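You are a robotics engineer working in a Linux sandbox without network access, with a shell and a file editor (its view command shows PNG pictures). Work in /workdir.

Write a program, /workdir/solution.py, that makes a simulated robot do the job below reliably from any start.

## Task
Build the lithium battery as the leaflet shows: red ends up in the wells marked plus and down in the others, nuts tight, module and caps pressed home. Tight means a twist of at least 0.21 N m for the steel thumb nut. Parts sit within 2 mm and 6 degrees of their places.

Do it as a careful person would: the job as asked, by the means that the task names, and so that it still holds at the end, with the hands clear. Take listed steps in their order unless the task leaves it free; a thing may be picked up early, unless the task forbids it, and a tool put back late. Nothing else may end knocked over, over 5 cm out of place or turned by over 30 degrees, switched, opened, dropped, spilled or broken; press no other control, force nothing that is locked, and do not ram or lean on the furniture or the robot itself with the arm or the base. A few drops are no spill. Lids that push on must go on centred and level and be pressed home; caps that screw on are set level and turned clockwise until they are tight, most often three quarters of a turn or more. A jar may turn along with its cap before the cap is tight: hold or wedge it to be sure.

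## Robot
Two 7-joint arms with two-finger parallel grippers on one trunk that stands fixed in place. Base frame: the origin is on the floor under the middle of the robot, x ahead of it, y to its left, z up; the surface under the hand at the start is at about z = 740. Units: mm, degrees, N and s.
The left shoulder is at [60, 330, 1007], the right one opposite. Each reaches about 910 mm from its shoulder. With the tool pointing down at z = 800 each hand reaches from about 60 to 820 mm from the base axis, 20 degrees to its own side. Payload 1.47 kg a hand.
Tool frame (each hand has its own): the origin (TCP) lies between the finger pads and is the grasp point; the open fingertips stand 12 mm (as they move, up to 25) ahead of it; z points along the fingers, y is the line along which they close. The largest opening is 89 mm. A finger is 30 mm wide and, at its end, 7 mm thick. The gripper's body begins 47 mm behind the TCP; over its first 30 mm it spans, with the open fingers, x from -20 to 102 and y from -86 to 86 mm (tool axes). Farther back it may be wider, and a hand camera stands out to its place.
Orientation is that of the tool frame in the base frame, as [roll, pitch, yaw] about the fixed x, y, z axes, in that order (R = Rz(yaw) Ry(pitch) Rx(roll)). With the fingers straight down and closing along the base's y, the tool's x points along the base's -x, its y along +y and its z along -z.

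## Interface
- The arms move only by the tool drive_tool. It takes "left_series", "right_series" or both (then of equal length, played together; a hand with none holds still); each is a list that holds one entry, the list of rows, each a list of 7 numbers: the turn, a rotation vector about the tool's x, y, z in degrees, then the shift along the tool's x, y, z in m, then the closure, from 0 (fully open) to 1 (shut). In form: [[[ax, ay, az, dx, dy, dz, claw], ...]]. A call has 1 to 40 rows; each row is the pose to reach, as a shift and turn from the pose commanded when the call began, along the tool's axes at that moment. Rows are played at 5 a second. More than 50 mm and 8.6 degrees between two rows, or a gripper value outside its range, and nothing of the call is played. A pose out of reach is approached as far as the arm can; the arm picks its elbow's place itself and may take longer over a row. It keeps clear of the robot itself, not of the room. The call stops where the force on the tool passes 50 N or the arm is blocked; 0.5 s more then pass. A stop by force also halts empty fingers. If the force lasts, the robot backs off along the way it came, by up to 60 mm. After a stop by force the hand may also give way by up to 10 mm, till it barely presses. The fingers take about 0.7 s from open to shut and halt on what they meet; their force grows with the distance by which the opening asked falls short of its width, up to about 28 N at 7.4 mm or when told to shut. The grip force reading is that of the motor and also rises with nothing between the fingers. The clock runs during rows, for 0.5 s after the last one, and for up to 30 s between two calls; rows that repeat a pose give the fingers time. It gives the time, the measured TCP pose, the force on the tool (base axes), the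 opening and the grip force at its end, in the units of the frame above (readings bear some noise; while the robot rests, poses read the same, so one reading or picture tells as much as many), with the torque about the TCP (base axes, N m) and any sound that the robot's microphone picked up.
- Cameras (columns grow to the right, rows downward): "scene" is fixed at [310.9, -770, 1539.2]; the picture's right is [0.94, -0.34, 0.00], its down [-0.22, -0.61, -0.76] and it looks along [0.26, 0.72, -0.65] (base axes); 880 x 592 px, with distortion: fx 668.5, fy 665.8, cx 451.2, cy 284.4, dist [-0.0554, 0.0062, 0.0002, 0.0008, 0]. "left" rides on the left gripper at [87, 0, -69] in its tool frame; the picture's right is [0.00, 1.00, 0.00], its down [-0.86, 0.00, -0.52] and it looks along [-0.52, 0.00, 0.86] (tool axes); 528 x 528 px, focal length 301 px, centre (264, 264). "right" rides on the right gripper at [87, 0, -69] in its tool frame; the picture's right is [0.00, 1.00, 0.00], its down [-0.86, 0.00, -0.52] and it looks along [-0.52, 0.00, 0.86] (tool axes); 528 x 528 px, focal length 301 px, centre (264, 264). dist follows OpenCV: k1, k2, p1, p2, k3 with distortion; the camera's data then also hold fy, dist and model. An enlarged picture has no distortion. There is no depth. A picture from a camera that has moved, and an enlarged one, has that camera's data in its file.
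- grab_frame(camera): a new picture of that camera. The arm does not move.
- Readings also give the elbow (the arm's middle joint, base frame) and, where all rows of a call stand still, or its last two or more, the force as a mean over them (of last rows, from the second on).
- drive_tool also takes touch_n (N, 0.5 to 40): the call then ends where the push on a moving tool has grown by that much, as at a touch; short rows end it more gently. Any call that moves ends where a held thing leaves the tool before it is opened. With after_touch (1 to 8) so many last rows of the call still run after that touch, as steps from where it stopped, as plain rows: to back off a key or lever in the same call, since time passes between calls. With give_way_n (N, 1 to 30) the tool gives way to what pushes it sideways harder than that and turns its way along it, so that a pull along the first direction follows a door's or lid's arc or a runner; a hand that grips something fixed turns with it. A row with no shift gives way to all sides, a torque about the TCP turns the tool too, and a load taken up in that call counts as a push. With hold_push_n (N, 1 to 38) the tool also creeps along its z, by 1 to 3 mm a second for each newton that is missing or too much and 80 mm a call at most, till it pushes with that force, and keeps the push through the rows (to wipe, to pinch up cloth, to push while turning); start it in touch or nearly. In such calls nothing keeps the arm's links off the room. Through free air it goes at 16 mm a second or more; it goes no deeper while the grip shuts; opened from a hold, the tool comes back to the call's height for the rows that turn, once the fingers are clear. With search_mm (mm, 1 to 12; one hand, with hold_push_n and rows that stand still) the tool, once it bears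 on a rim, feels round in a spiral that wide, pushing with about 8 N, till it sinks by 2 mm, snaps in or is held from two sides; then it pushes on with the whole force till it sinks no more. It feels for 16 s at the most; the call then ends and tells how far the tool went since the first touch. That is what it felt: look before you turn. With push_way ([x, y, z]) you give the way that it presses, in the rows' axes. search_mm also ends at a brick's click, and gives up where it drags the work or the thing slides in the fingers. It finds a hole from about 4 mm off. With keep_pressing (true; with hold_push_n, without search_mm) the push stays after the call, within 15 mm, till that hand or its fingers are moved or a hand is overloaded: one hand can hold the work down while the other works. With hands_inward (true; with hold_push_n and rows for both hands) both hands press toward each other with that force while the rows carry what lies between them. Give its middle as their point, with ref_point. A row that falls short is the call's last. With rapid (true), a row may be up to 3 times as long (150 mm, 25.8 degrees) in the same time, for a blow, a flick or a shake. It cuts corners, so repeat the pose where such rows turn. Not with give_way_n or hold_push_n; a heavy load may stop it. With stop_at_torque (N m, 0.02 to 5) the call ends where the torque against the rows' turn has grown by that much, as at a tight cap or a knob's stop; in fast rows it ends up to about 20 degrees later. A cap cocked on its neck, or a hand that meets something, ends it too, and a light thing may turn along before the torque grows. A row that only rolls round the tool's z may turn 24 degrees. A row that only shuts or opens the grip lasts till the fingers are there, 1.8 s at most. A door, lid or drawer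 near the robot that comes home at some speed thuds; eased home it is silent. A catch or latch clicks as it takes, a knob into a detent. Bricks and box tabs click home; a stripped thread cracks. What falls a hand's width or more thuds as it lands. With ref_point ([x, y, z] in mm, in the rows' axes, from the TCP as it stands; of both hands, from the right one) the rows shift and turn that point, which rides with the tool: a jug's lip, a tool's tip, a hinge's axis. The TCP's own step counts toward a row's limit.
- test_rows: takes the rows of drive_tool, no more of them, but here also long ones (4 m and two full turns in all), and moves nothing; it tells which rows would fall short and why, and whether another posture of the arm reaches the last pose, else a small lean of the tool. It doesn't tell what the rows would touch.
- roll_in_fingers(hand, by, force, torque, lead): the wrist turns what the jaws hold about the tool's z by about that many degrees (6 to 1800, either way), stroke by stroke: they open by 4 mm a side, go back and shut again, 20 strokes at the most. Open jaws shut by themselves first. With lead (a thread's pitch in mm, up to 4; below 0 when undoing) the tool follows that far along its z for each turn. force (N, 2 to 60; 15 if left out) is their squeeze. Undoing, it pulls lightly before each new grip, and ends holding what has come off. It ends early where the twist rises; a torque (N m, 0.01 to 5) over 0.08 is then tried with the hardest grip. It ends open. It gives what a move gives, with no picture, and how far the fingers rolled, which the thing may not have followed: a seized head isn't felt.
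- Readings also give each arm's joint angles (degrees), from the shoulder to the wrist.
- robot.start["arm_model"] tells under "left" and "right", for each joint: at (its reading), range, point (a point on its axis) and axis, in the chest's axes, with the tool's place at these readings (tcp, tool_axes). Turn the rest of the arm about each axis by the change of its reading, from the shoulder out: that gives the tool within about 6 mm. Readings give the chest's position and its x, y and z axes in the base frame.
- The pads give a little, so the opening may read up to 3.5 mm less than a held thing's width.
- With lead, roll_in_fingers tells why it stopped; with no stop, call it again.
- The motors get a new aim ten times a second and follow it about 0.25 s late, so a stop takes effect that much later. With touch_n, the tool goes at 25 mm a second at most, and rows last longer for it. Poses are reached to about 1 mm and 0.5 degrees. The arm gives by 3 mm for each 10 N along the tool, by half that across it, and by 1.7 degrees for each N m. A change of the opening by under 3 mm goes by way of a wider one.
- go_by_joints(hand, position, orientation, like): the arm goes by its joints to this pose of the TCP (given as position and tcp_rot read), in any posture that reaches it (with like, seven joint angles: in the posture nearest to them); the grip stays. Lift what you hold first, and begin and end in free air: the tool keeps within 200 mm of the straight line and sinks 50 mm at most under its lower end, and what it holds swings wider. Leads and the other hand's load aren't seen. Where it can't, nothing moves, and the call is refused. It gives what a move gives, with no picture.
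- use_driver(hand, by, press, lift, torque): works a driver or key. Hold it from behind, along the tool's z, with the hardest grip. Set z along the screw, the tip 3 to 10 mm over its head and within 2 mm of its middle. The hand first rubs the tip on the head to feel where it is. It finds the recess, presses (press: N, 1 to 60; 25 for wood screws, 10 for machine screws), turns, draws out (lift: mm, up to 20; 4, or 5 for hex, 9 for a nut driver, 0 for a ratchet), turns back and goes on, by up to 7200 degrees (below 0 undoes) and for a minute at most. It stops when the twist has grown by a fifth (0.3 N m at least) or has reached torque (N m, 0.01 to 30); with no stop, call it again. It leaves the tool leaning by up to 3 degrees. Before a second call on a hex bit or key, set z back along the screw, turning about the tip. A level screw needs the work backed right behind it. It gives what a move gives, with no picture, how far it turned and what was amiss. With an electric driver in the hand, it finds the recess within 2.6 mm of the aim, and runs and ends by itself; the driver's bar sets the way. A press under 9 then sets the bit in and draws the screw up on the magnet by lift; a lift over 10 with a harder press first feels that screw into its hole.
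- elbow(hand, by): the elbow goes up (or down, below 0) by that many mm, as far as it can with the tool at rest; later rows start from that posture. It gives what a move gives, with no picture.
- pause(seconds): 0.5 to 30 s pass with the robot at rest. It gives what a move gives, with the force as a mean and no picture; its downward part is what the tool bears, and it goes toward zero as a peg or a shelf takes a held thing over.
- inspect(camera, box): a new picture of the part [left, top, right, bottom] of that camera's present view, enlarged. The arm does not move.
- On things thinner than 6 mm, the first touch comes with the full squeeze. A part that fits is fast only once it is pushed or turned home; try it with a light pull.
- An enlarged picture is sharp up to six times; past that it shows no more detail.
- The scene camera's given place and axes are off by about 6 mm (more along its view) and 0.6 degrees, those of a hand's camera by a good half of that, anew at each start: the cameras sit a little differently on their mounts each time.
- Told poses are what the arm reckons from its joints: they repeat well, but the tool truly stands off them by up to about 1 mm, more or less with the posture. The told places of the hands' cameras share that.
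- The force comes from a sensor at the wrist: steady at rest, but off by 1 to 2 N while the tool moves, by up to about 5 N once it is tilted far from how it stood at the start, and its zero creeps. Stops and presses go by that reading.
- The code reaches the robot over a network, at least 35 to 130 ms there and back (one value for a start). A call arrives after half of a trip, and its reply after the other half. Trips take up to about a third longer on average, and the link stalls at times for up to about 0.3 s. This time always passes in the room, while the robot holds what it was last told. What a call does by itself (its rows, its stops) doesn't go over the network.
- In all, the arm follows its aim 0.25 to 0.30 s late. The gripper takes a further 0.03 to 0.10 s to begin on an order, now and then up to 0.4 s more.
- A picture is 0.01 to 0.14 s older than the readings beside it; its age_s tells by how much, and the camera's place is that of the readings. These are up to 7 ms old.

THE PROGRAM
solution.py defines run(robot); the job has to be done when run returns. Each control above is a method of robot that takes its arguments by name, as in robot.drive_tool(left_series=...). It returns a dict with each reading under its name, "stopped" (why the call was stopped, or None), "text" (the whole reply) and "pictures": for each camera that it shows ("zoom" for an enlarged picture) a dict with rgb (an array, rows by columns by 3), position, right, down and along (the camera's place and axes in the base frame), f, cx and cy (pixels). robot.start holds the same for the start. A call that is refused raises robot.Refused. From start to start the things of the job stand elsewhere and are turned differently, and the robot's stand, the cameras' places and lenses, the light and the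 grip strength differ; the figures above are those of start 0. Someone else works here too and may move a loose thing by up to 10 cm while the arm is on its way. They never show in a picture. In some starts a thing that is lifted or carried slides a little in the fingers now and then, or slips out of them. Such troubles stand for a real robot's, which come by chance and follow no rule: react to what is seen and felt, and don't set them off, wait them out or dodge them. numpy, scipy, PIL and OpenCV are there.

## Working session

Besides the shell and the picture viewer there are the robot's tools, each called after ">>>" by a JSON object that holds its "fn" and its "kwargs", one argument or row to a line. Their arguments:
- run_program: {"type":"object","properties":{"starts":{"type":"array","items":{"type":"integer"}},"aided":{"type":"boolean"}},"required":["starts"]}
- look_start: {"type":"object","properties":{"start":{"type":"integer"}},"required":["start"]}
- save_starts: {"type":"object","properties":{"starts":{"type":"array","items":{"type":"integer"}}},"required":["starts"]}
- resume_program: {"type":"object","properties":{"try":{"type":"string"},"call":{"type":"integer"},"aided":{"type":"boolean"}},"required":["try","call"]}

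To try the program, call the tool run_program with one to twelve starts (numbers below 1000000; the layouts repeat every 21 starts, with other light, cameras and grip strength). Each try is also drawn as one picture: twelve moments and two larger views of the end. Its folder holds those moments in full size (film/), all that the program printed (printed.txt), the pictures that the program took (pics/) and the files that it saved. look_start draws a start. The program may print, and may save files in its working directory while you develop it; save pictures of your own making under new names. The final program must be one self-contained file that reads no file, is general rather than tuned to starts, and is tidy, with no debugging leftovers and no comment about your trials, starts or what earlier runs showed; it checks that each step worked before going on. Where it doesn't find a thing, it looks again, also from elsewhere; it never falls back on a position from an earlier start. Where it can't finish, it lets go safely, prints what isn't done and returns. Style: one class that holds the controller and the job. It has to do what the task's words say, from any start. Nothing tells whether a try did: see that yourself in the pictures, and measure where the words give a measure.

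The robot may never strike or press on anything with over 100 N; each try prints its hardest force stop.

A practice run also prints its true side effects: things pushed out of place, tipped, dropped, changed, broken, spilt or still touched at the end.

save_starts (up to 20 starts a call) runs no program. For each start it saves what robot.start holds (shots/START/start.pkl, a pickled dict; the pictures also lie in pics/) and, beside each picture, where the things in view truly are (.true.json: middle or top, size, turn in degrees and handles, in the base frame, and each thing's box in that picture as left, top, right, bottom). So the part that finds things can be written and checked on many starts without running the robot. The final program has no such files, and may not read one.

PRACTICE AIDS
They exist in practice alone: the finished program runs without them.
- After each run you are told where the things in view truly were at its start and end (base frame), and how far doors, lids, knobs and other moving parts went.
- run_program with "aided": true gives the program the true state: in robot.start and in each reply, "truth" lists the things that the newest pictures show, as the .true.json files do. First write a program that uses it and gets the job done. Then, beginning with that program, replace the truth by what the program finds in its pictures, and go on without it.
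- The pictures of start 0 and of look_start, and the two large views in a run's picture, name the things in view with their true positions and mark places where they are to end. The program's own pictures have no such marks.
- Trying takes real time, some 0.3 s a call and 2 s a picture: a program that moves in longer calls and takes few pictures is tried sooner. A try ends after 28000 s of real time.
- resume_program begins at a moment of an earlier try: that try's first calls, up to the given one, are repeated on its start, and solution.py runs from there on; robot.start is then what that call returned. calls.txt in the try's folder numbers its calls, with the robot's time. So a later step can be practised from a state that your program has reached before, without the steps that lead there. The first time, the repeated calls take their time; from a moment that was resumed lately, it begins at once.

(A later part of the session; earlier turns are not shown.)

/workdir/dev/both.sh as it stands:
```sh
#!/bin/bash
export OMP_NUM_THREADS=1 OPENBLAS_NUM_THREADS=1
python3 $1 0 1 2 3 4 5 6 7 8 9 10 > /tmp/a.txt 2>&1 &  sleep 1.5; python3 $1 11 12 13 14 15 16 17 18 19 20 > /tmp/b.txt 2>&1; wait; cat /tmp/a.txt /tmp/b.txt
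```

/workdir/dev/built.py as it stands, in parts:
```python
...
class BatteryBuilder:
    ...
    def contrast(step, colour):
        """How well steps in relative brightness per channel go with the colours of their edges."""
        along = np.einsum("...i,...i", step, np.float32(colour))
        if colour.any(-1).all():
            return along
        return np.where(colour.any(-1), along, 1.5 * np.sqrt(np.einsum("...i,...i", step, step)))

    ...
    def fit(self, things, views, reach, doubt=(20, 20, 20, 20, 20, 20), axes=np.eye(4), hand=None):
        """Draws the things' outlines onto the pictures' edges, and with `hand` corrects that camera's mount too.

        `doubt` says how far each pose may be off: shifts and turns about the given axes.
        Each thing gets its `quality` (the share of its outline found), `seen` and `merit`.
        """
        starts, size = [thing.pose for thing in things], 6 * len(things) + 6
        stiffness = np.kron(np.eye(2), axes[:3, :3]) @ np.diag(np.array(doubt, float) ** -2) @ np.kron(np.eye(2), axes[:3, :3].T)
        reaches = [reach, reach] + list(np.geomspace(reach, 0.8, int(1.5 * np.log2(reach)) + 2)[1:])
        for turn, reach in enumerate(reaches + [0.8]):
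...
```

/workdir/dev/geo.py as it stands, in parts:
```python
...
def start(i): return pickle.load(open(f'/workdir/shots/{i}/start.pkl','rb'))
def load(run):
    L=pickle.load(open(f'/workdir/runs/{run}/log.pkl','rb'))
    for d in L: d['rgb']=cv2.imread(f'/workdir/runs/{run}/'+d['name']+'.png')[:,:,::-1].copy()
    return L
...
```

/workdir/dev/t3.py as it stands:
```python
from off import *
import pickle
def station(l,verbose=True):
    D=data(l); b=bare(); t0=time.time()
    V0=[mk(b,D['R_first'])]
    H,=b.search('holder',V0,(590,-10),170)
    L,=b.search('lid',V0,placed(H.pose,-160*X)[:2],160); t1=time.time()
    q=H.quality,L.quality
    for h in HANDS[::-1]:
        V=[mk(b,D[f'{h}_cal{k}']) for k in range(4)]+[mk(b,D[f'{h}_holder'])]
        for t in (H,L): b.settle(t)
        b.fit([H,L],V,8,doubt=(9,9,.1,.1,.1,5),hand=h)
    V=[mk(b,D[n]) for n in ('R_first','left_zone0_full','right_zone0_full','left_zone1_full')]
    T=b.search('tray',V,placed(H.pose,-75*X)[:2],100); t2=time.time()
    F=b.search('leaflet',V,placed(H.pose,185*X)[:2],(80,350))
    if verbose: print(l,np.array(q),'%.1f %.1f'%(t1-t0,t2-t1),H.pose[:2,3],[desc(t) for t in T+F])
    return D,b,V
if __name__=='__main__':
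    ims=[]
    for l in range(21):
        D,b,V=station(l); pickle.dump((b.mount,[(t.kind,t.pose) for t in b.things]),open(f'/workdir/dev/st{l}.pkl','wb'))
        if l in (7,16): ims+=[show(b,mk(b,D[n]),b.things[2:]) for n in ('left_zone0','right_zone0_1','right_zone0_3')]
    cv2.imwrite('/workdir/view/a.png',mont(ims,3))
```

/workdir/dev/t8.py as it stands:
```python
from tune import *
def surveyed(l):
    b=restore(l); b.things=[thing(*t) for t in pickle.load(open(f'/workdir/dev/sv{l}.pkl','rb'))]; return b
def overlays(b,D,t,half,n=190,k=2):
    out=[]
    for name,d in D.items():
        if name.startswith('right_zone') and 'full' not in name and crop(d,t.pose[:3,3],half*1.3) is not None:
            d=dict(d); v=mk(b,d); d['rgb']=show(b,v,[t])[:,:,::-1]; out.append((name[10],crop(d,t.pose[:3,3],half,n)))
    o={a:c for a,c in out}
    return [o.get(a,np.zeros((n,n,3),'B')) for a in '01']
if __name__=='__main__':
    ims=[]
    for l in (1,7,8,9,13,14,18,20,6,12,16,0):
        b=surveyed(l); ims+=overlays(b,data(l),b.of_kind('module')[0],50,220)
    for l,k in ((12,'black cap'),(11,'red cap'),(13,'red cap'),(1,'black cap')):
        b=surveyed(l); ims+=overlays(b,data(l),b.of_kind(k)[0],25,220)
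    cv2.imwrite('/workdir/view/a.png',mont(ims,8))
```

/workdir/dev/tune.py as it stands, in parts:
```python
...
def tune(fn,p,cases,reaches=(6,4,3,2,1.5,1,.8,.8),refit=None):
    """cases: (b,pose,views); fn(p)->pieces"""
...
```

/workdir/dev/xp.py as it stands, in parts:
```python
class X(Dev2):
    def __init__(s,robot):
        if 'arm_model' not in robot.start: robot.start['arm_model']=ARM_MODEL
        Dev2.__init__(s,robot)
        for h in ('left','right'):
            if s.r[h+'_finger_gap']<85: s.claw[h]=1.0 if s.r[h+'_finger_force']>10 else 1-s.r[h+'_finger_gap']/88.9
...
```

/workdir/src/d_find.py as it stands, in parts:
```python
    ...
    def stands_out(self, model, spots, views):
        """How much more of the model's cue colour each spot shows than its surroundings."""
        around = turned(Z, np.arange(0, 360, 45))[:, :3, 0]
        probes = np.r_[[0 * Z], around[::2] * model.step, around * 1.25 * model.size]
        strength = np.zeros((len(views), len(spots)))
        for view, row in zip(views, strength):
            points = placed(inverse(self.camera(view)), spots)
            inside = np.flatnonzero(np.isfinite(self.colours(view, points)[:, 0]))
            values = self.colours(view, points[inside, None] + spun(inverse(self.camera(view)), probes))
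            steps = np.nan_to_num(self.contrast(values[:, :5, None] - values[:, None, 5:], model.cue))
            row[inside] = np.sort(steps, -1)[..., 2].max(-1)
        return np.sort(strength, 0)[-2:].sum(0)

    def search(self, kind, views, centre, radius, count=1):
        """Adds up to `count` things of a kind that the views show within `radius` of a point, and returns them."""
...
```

```bash
cd /workdir && python3 - <<'E'
import pickle
s=pickle.load(open('shots/16/start.pkl','rb'))
print({k:(v if k not in('pictures','text','arm_model') else '..') for k,v in s.items()})
s=open('src/d_find.py').read()
s=s.replace('''            steps = np.nan_to_num(self.contrast(values[:, :5, None] - values[:, None, 5:], model.cue))
            row[inside] = np.sort(steps, -1)[..., 2].max(-1)
''','''            steps = self.contrast(values[:, :5, None] - values[:, None, 5:], model.cue)
            row[inside] = np.nan_to_num(np.sort(steps, -1)[..., 2]).max(-1)
''')
open('src/d_find.py','w').write(s)
E
cat dev/x5.py | head -70; grep -h "heard\|stopped\|Stopped" runs/01[5-7]_start16/out.txt | head -8 | cut -c1-330
```

```text
{'stopped': None, 'text': '..', 'time_s': 0.0, 'left_position': [421.1, 192.9, 1040.3], 'left_tcp_rot': [180.0, 0.0, -179.9], 'left_ft_force': [0.0, 0.0, 0.0], 'left_moment': [0.0, 0.0, 0.0], 'left_finger_gap': 88.8, 'left_finger_force': 0.1, 'left_joint angles': [72.1, -25.8, -42.2, 122.5, -17.4, 77.7, -143.3], 'left_elbow': [65.2, 429.1, 1288.0], 'right_position': [419.7, -196.1, 1067.2], 'right_tcp_rot': [180.0, 0.1, -179.9], 'right_ft_force': [0.0, 0.0, 0.0], 'right_moment': [0.0, 0.0, 0.0], 'right_finger_gap': 88.8, 'right_finger_force': 0.0, 'right_joint angles': [92.1, -37.4, -52.4, 117.5, -28.9, 87.7, -132.6], 'right_elbow': [107.0, -480.9, 1258.8],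 'chest position': [-0.2, -0.0, 1006.8], 'chest axes': [[1.0, 0.0004, 0.0], [-0.0004, 1.0, 0.0], [0.0, 0.0, 1.0]], 'pictures': '..', 'arm_model': '..'}
def go(d):
    H=np.array([485,-39,0.]); L=np.array([325,-39,0.]); d.exit()
    d.J('left',[450,330,1100],ori(0,0)); h='right'
    def press(P,name,top):
        d.M(h,P+(top+40)*Z); d.G(h,0); d.M(h,P+(top+18)*Z,step=3,touch_n=4,note=name+' touch')
        for f in (10,20,30,38): d.M(h,d.cmd[h][0],hold=5,hold_push_n=f,note=f'{name} press {f}')
        d.M(h,P+900*Z)
    M=np.array([404,-353,0.]); d.J(h,M+900*Z,ori(85,0)); d.G(h,48); d.M(h,M+(777-13+25)*Z); d.G(h,0,'grip'); d.M(h,M+900*Z); d.zoom(h,d.pose(h)[0]-25*Z,50,'mod_in')
    d.J(h,L+900*Z,ori(90,0)); d.M(h,L+825*Z,note='over'); d.zoom(h,d.pose(h)[0]-25*Z,50,'mod_over'); d.M(h,L+804*Z,step=2,touch_n=4,note='mod touch')
    for f in (8,16,24,32): d.M(h,d.cmd[h][0],hold=5,hold_push_n=f,note=f'mod push {f}')
    d.zoom(h,d.pose(h)[0]-25*Z,50,'mod_on'); d.G(h,45); d.M(h,L+850*Z); press(L,'mod',794.5)
    for n,C,S in (('k',np.array([382,-454.5,0]),L+[-33,98,0]),('r',np.array([577.5,-112,0]),L+[-33,-98,0])):
        d.G(h,40); d.J(h,C+900*Z,ori(-45,0)); d.M(h,C+773*Z); d.G(h,0,'grip'); d.G(h,40); d.M(h,C+900*Z,ori(45,0)); d.M(h,C+773*Z); d.G(h,0,'grip'); d.M(h,C+900*Z)
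        d.J(h,S+900*Z,ori(45,0)); d.M(h,S+820*Z,note='over'); d.zoom(h,d.pose(h)[0]-25*Z,35,f'cap{n}_over'); d.M(h,S+795*Z,step=2,touch_n=4,note='cap touch')
        for f in (6,12,18,26): d.M(h,d.cmd[h][0],hold=5,hold_push_n=f,note=f'cap push {f}')
        d.zoom(h,d.pose(h)[0]-25*Z,35,f'cap{n}_on'); d.G(h,40); d.M(h,S+850*Z); press(S,'cap',786)
    d.G(h,80); d.shot(h,L+[-33,-98,775],40,'side_r',-60,-25,60,250); d.shot(h,L+[0,0,785],50,'side_m',0,-20,55,330)
    N,S=np.array([291,-417,0.]),H+[0,-137,0]
    d.J(h,N+900*Z,ori(0,0)); d.G(h,45); d.M(h,N+776*Z); d.G(h,0,'grip'); d.M(h,N+950*Z)
    d.J(h,S+950*Z,ori(20+120,0)); print(d.r[h+'_joint angles']); d.M(h,S+895*Z,note='over')
    d.M(h,S+865*Z,step=3,touch_n=5,note='nut on')
    def show(n,r): print(n,d.pose(h)[0],r[h+'_tcp_rot'],r[h+'_joint angles'],r[h+'_finger_gap'],r[h+'_ft_force'],r[h+'_moment'],r['time_s'],r['stopped'],d.extra(r))
    dz=240/360*1.25/1000; o=1-36/88.9; c=1-23/88.9
    for i in range(6):
        rows=[[0,0,24.*k-.01,0,0,dz*k/10,c] for k in range(1,11)]
        show('turn',d.drive(h,rows,**(dict(hold_push_n=2) if i<2 else {})))
        rows=[[0,0,0,0,0,0,o]]+[[0,0,-24.*k+.01,0,0,0,o] for k in range(1,11)]+[[0,0,-239.99,0,0,0,c]]
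        show('back',d.drive(h,rows))
        if i in (0,5): d.zoom(h,d.pose(h)[0]-25*Z,35,f'nut{i}')
div in to [485. -39. 826.] err [ 0.8 -1.1 11.4] [-0.2  0.1 -0. ] F [-0.4, -2.4, 0.2] M [-0.15, -0.09, 0.03] gap 1.9 t 256.9 stopped in row 7 (right hand): the force on the tool changed by as much as was asked; the commanded pose now lies on the row's line, as far along as the tool got []
lid on to [485. -39. 855.] err [ 0.7 -0.3  5.7] [-0.2  0.1  0.1] F [-0.2, 0.4, -2.5] M [-0.16, -0.11, 0.0] gap 24.0 t 272.8 stopped in row 15 (right hand): the force on the tool changed by as much as was asked; the commanded pose now lies on the row's line, as far along as the tool got []
nut on to [ 485. -176.  865.] err [ 0.4 -0.7 13.4] [ 0.21  0.07 -0.1 ] F [-0.1, 0.1, 0.4] M [-0.08, 0.0, -0.02] gap 27.6 t 296.0 stopped in row 7 (right hand): the force on the tool changed by as much as was asked; the commanded pose now lies on the row's line, as far along as the tool got []
search to [ 485.4 -176.7  878.4] err [-0.1  0.  -0.4] [ 0.41 -0.71 -1.5 ] F [-0.2, 0.9, -0.2] M [-0.07, -0.11, -0.07] gap 27.1 t 303.1 stopped in row 4 (right hand): it sank and bears again, or is held from two sides; the commanded pose is now the measured one ['the right tool went since the first touch: [-0.1, 0.0, -0.4]']
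nut on to [485.  98. 865.] err [ 0.2  0.5 25.3] [ 0.   -0.14 -0.  ] F [0.7, 0.6, 1.2] M [-0.05, -0.02, -0.01] gap 27.1 t 480.7 stopped in row 5 (right hand): the force on the tool changed by as much as was asked; the commanded pose now lies on the row's line, as far along as the tool got []
div in to [485.  -39.5 826. ] err [ 0.3  0.2 11.2] [-0.2 -0.   0.1] F [-0.2, 1.0, -0.1] M [-0.12, -0.11, 0.01] gap 1.9 t 256.4 stopped in row 7 (right hand): the force on the tool changed by as much as was asked; the commanded pose now lies on the row's line, as far along as the tool got []
lid on to [483.5 -39.7 855. ] err [ 0.4  0.5 17. ] [-0.3 -0.2 -0.4] F [0.4, 1.9, -2.3] M [-0.06, -0.09, -0.04] gap 24.0 t 268.8 stopped in row 9 (right hand): the force on the tool changed by as much as was asked; the commanded pose now lies on the row's line, as far along as the tool got []
nut on to [ 484.5 -176.   865. ] err [ 0.5  0.5 23.6] [ 0.18  0.13 -0.1 ] F [-0.6, 0.8, 0.0] M [-0.13, -0.09, 0.0] gap 27.6 t 289.1 stopped in row 4 (right hand): the force on the tool changed by as much as was asked; the commanded pose now lies on the row's line, as far along as the tool got []
```

```bash
cd /workdir; ls src dev
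```

```text
dev:
base.py
both.sh
built.py
ds.py
geo.py
kin.py
lay.py
meas.py
meas2.py
meas3.py
model.py
mont.py
off.py
p1.py
p2.py
p3.py
p4.py
p5.py
p6.py
p7.py
st0.pkl
st1.pkl
st10.pkl
st11.pkl
st12.pkl
st13.pkl
st14.pkl
st15.pkl
st16.pkl
st17.pkl
st18.pkl
st19.pkl
st2.pkl
st20.pkl
st3.pkl
st4.pkl
st5.pkl
st6.pkl
st7.pkl
st8.pkl
st9.pkl
sv0.pkl
sv1.pkl
sv10.pkl
sv11.pkl
sv12.pkl
sv13.pkl
sv14.pkl
sv15.pkl
sv16.pkl
sv17.pkl
sv18.pkl
sv19.pkl
sv2.pkl
sv20.pkl
sv3.pkl
sv4.pkl
sv5.pkl
sv6.pkl
sv7.pkl
sv8.pkl
sv9.pkl
t1.py
t2.py
t3.py
t4.py
t5.py
t6.py
t7.py
t8.py
tune.py
x1.py
x2.py
x3.py
x4.py
x5.py
xp.py

src:
a_head.py
c_sight.py
d_find.py
```

```bash
cd /workdir; cat src/a_head.py
```

```text
"""Builds the lithium battery of the leaflet with a two-armed robot.

Every part is a small model of boxes and rods.  The hand cameras find the parts
by their outlines; a planner picks the hand, the grip and, where a part lies the
wrong way or too far off, a place to set it down and take it anew.  Each step is
checked by touch, sound or sight before the next one begins.

Lengths are in mm, angles in degrees, poses are 4 x 4 matrices.
"""
from types import SimpleNamespace as Record

import cv2
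import numpy as np
from scipy.spatial.transform import Rotation

X, Y, Z = np.eye(3)
TABLE = 740.0
HANDS = ("left", "right")
# How far a pose may be off, as shifts and turns: of a thing that rests on the floor, and of any other.
RESTING, LOOSE = (9, 9, 0.1, 0.1, 0.1, 12), (9, 9, 6, 12, 12, 12)


def frame(turn=(0, 0, 0), shift=(0, 0, 0)):
    """Poses from rotation vectors and shifts."""
    turn, shift = np.broadcast_arrays(np.asarray(turn, float), np.asarray(shift, float))
    pose = np.zeros(turn.shape[:-1] + (4, 4))
    matrices = Rotation.from_rotvec(np.radians(turn.reshape(-1, 3))).as_matrix()
    pose[..., :3, :3] = matrices.reshape(turn.shape + (3,))
    pose[..., :3, 3] = shift
    pose[..., 3, 3] = 1
    return pose


def turned(axis, angles):
    return frame(np.multiply.outer(angles, axis))


def shifted(shift):
    return frame(shift=shift)


def inverse(pose):
    result = np.array(pose)
    result[..., :3, :3] = np.swapaxes(pose[..., :3, :3], -1, -2)
    result[..., :3, 3] = -(result[..., :3, :3] @ pose[..., :3, 3:])[..., 0]
    return result


def spun(pose, vectors):
    return vectors @ np.swapaxes(pose[..., :3, :3], -1, -2)


def placed(pose, points):
    offset = pose[..., :3, 3]
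    return spun(pose, points) + (offset if pose.ndim == 2 else offset[..., None, :])


def turn_of(pose):
    return np.degrees(Rotation.from_matrix(pose[..., :3, :3]).as_rotvec())


def length(vectors):
    return np.linalg.norm(vectors, axis=-1)


def angle_between(a, b):
    return np.degrees(np.arccos(np.clip((a * b).sum(-1), -1, 1)))


def lattice(*ranges):
    return np.stack(np.meshgrid(*ranges, indexing="ij"), -1).reshape(-1, len(ranges))


def about(pose, turn, point):
    """The pose after a turn (base axes) about a point."""
    return frame(turn, point) @ shifted(-np.asarray(point)) @ pose


def tool_at(position, heading=0.0, tilt=0.0):
    """Fingers down with the camera toward the heading; a tilt swings the fingertips that way."""
    return frame(heading * Z, position) @ turned(Y, -tilt) @ turned(X, 180)


# ---------------------------------------------------------------- shapes
# A colour is the direction, in log RGB, in which a face differs from what lies beside it.
RED, BLUE, GREEN = np.array([[1.4, -1.4, 0], [-1.6, 0, 1.6], [-2, 2, 0]])
YELLOW, LIGHT = np.array([[-1.5, 3, -1.5], [0.8, 0.8, 0.8]])
DARK, UNWOODEN, ANY = -LIGHT, 1.6 * BLUE, np.zeros(3)


def edge(points, normal, hidden, outward, colour, radius=0.0):
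    """Edge samples of a face.  They show while its normal faces the camera and `hidden` does not."""
    tangent = np.cross(normal, outward) if np.any(normal) else outward
    columns = np.broadcast_arrays(points, tangent, normal, hidden, colour)
    return np.hstack([*columns, np.full((len(points), 1), radius)])


def spread(extent):
    count = int(np.clip(0.75 * extent ** 0.7, 1, 26))
    return ((np.arange(count) + 0.5) / count - 0.5) * extent


def block(x, y, z0, z1, size_x, size_y, sides=None, top=None, rounding=0.0):
    """A box, or a flat mark where z0 == z1; `sides` colours its outline, `top` its upper face."""
    centre, half = np.array([x, y, (z0 + z1) / 2]), np.array([size_x, size_y, z1 - z0]) / 2
    core, samples = half - rounding, []
    for i, j, s, t in lattice(range(3), range(3), (1, -1), (1, -1)):
        marked = top is not None and (i, s) == (2, 1)
        if i != j and (marked or sides is not None):
            normal, outward, k = s * np.eye(3)[i], t * np.eye(3)[j], 3 - i - j
            points = centre + core * (normal + outward) + np.outer(spread(2 * core[k]), np.eye(3)[k])
            samples.append(edge(points, normal, outward * (not marked), outward, top if marked else sides, rounding))
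    return [[*centre, *half, 0]] * bool(z1 > z0), samples


def rod(x, y, z0, z1, diameter, sides=None, top=None, bottom=None, rounding=(0.0, 0.0)):
    """An upright cylinder, or a round mark where z0 == z1; `rounding` is for its lower and upper rim."""
    centre, radius = np.array([x, y, (z0 + z1) / 2]), diameter / 2
    angles = np.linspace(0, 2 * np.pi, int(np.clip(diameter, 10, 24)), endpoint=False)
    radial, samples = np.c_[np.cos(angles), np.sin(angles), 0 * angles], []
    for normal, face, fillet in ((-Z, bottom, rounding[0]), (Z, top, rounding[1])):
        points = centre + radial * (radius - fillet) + normal * ((z1 - z0) / 2 - fillet)
        if face is not None:
            samples.append(edge(points, normal, 0 * Z, radial, face, fillet))
        elif sides is not None:
            samples.append(edge(points, normal, radial, radial, sides, fillet))
        if sides is not None:
            samples.append(edge(points, radial, normal, normal, sides, fillet))
            axis = centre + np.outer(spread(z1 - z0 - 2 * max(rounding)), Z)
            samples.append(edge(axis, 0 * Z, 0 * Z, normal, sides, radius))
    return [[*centre, radius, radius, (z1 - z0) / 2, 1]] * bool(z1 > z0), samples


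def skin(solids, spacing):
    """Points on the surfaces of solids."""
    clouds = []
    for *centre, a, b, c, is_rod in solids:
        half = np.array([a, b, c])
        points = lattice(*[np.linspace(-1, 1, int(np.ceil(2 * h / spacing)) + 1) for h in half])
        points = points[abs(points).max(1) == 1]
        if is_rod:
            points[:, :2] *= (abs(points[:, :2]).max(1) / (length(points[:, :2]) + 1e-9))[:, None]
        clouds.append(centre + points * half)
    return np.vstack(clouds)


def shape(pieces, rests=None, step=5.0, cue=None, rotary=False):
    """A model.  It is looked for in its `rests` (turns), every `step` mm where its middle shows the `cue`."""
    solids = np.array([solid for piece in pieces for solid in piece[0]], float)
    samples = np.vstack([rows for piece in pieces for rows in piece[1]])
    hull = skin(solids, max(4, solids[:, 3:6].max() / 12))
    return Record(solids=solids, samples=samples, hull=hull, size=length(hull).max(),
                  corners=[skin([solid], 12 if solid[6] else 999) for solid in solids],
                  rests=rests, step=step, cue=cue, rotary=rotary)


def rolled(rolls, count, widest=180):
    """Turns by each roll about y and then by `count` yaws."""
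    yaws = np.linspace(-widest, widest, count, endpoint=False)
    return (turned(Z, yaws)[:, None] @ turned(Y, np.array(rolls, float))).reshape(-1, 4, 4)


ENDWISE = turned(Y, np.array([0.0, 180.0]))
# Wells in the leaflet's order, back row first: x, y and whether the red end is up.
WELLS = [(33 - 66 * row, 100 - 40 * i, (i + row) % 2 == 0) for row in range(2) for i in range(6)]
WELL_FLOOR, LID_SEAT, STUD_Y, STUD_TOP = 9.0, 71.0, 137.0, 95.0
CONNECTOR_TOP, TERMINALS = 27.5, {"black cap": (-33, 98), "red cap": (-33, -98)}


def well_signs(x, y, plus):
    z = WELL_FLOOR + 0.6
    if plus:
        return [rod(x, y, z, z, 26, top=RED), block(x, y, z, z, 4, 16, top=LIGHT), block(x, y, z, z, 16, 4, top=LIGHT)]
    return [rod(x, y, z, z, 26, top=LIGHT), block(x, y, z, z, 4, 16, top=DARK)]


def cap(colour):
    return shape([rod(0, 0, -10, 9.6, 19.7, colour, rounding=(1.3, 3)), rod(0, 0, -10, -10, 10.5, bottom=DARK)],
                 np.r_[ENDWISE, rolled([90], 12)], 4, colour, rotary=True)


SHAPES = {
    "tray": shape([block(0, 0, 0, 11, 340, 720), block(0, 0, 11, 11, 320, 700, top=UNWOODEN)]
                  + [rod(x, y, 11, 17, 42.3, top=-UNWOODEN) for x, y in lattice((-95, -29, 37, 103), (201, 263, 325))]
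                  + [block(x, -296, 11, 23, 6, 80, top=-UNWOODEN) for x in (88, 110)]
                  + [block(x, -200, 11, 33, 24, 24) for x in (-60, 80)],
                  rolled([0], 12, 24), 12),
    "leaflet": shape([([], block(0, 0, 0, 320, 4, 410, UNWOODEN)[1])]
                     + [block(0, 0, z, z + 20, 4, 410) for z in range(0, 320, 20)], rolled([30], 10, 25), 16),
    "holder": shape([block(0, 0, 0, 6, 116, 310, DARK), block(-36, -136, 6, 6, 36, 30, top=RED),
                     block(0, 0, 6, WELL_FLOOR, 106, 240)]
                    + [block(x, 0, 6, 27.5, 3.5, 240) for x in (-51.25, -14.75, 14.75, 51.25)]
                    + [block(x, y, 6, 27.5, 40, 7) for x, y in lattice((33, -33), np.linspace(-120, 120, 7))]
                    + [block(0, y, 6, 40, 12, 16) for y in (98, -98)]
                    + [rod(0, y, 6, STUD_TOP, 8) for y in (STUD_Y, -STUD_Y)]
                    + [sign for well in WELLS for sign in well_signs(*well)],
                    rolled([0], 20, 50), 7),
    "lid": shape([block(0, 0, 8, 13, 106, 310, DARK), block(0, 0, 13, CONNECTOR_TOP, 24, 60, top=LIGHT),
                  block(0, 11, CONNECTOR_TOP, CONNECTOR_TOP, 4.2, 18.2, top=DARK),
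                  block(0, -14, CONNECTOR_TOP, CONNECTOR_TOP, 4.2, 10.2, top=DARK),
                  rod(-33, -98, 13, 14.5, 28, top=RED), rod(-33, 98, 13, 14.5, 28, top=ANY)]
                 + [block(x, 0, 0, 8, 2, 310) for x in (52, -52)]
                 + [block(x, y, 14, 14, 16, 56, top=LIGHT) for x, y in ((33, 80), (33, 0), (33, -80), (-33, 40), (-33, -40))]
                 + [rod(0, y, 13, 13, 9.6, top=DARK) for y in (STUD_Y, -STUD_Y)]
                 + [rod(x, y, 14.5, 30, 9, ANY, rounding=(0, 1.2)) for x, y in TERMINALS.values()],
                 rolled([0], 60), 8, LIGHT),
    "divider": shape([block(0, 0, -33, 33, 2, 200, YELLOW)], rolled([0], 60, 90), 5),
    "cell": shape([rod(0, 0, -35, 27, 32, BLUE, rounding=(1, 0)), rod(0, 0, 27, 34, 32, RED, rounding=(0, 1)),
                   rod(0, 0, 34, 35, 12, top=-RED), rod(0, 0, -35, -35, 28.5, bottom=ANY)],
                  np.r_[ENDWISE, rolled([90], 20)], 6, BLUE, rotary=True),
    "module": shape([block(0, 0, -8, 8, 29.6, 67.6, GREEN, rounding=1.2), block(0, -22, 8, 8, 22.2, 16.2, top=-GREEN),
                     block(0, 11, -18, -8, 3.8, 18, DARK), block(0, -14, -18, -8, 3.8, 10, DARK)],
                    np.concatenate([rolled([0, 36, -36, 90, -90, 180], 24)]
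                                   + [rolled([0], 24) @ turned(X, pitch) for pitch in (25, -25)]), 5, GREEN),
    "red cap": cap(RED),
    "black cap": cap(DARK),
    "nut": shape([rod(0, 0, -1, 11, 27.2, ANY, top=ANY), rod(0, 0, -11, -1, 16, ANY, bottom=ANY),
                  rod(0, 0, 11, 11, 8.6, top=DARK), rod(0, 0, -11, -11, 8.6, bottom=DARK)],
                 np.r_[ENDWISE, rolled([90, 65], 12)], 4, ANY, rotary=True),
    "stud": shape([rod(0, 0, -10, 0, 8, LIGHT, rounding=(0, 1.4))], rotary=True),
}
COUNTS = {"tray": 1, "leaflet": 1, "holder": 1, "lid": 1, "divider": 1, "cell": 12,
          "module": 1, "red cap": 1, "black cap": 1, "nut": 2}


def fingertip(gap):
    """How far the fingertips stand ahead of the TCP."""
    return np.sqrt(55 ** 2 - (gap / 2 - 9) ** 2) - 30.04


def finger_solids(gap):
    tip, inner = fingertip(gap), gap / 2
    return np.array([block(0, side * (inner + y), tip - z0, tip - z1, width, thick)[0][0] for side in (1, -1)
                     for y, z0, z1, width, thick in ((3.5, 38, 0, 30, 7), (10, 38, 10, 16, 6))])


def hand_solids(gap):
    """The gripper without its fingers: links, body, camera and wrist."""
    tip, inner = fingertip(gap), gap / 2
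    links = [block(0, side * (inner + y), tip - z0, tip - z1, 24, thick) for side in (1, -1)
             for y, z0, z1, thick in ((14, 50, 26, 22), (18, 62, 38, 36), (22, 80, 50, 52))]
    body = [block(7, 0, -80, -47, 56, 104), block(-1, 0, -155, -80, 74, 104), block(-43, 0, -115, -80, 26, 34),
            block(96, 0, -98, -64, 36, 26), block(60, 0, -128, -88, 50, 16), rod(0, 0, -290, -155, 90)]
    return np.array([piece[0][0] for piece in links + body])


def entry(solids, origin, direction, shrink=0.0):
    """For each solid and ray, after how many direction lengths the ray enters it (inf if it misses)."""
    solids = solids[:, None]
    origin, half = origin - solids[..., :3], np.maximum(solids[..., 3:6] - shrink, 0.1)
    direction = np.where(abs(direction) < 1e-9, 1e-9, direction)
    near, far = (-half * np.sign(direction) - origin) / direction, (half * np.sign(direction) - origin) / direction
    near, far = near.max(-1), far.min(-1)
    a = (direction[..., :2] ** 2).sum(-1)
    middle = -(origin[..., :2] * direction[..., :2]).sum(-1) / a
    spare = half[..., 0] ** 2 - ((origin[..., :2] + middle[..., None] * direction[..., :2]) ** 2).sum(-1)
    chord = np.where(solids[..., 6] > 0, np.sign(spare) * np.sqrt(abs(spare) / a), np.inf)
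    near, far = np.maximum(near, middle - chord), np.minimum(far, middle + chord)
    return np.where((near < far) & (far > 0), near, np.inf)


class Relief:
    """The heights of things on a 1 mm grid over the workplace."""
    ORIGIN, SIZE = np.array([-100, -900]), np.array([1300, 1800])

    def __init__(self, things):
        tops = [placed(thing.pose, corners) for thing in things for corners in thing.shape.corners]
        heights = np.full(self.SIZE, TABLE, np.float32)
        for points in sorted(tops, key=lambda points: points[:, 2].max()):
            polygon = cv2.convexHull(((points[:, :2] - self.ORIGIN)[:, ::-1] * 8).astype(np.int32))
            cv2.fillConvexPoly(heights, polygon, points[:, 2].max(), shift=3)
        self.maps = {0: heights}

    def under(self, points, margin=0):
        """The greatest height within `margin` of each point."""
        if margin not in self.maps:
            disc = cv2.getStructuringElement(cv2.MORPH_ELLIPSE, (2 * margin + 1,) * 2)
            self.maps[margin] = cv2.dilate(self.maps[0], disc)
        cells = np.clip((points[..., :2] - self.ORIGIN + 0.5).astype(int), 0, self.SIZE - 1)
        return self.maps[margin][cells[..., 0], cells[..., 1]]

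    def clearance(self, poses, points, margin):
        """How far the points are above everything, at each pose."""
        points = placed(poses, points)
        return (points[..., 2] - self.under(points, margin)).min(-1)


class Trouble(Exception):
    """A step did not go as planned."""


class BatteryBuilder:
    """The controller of both arms and the job that it does."""
```

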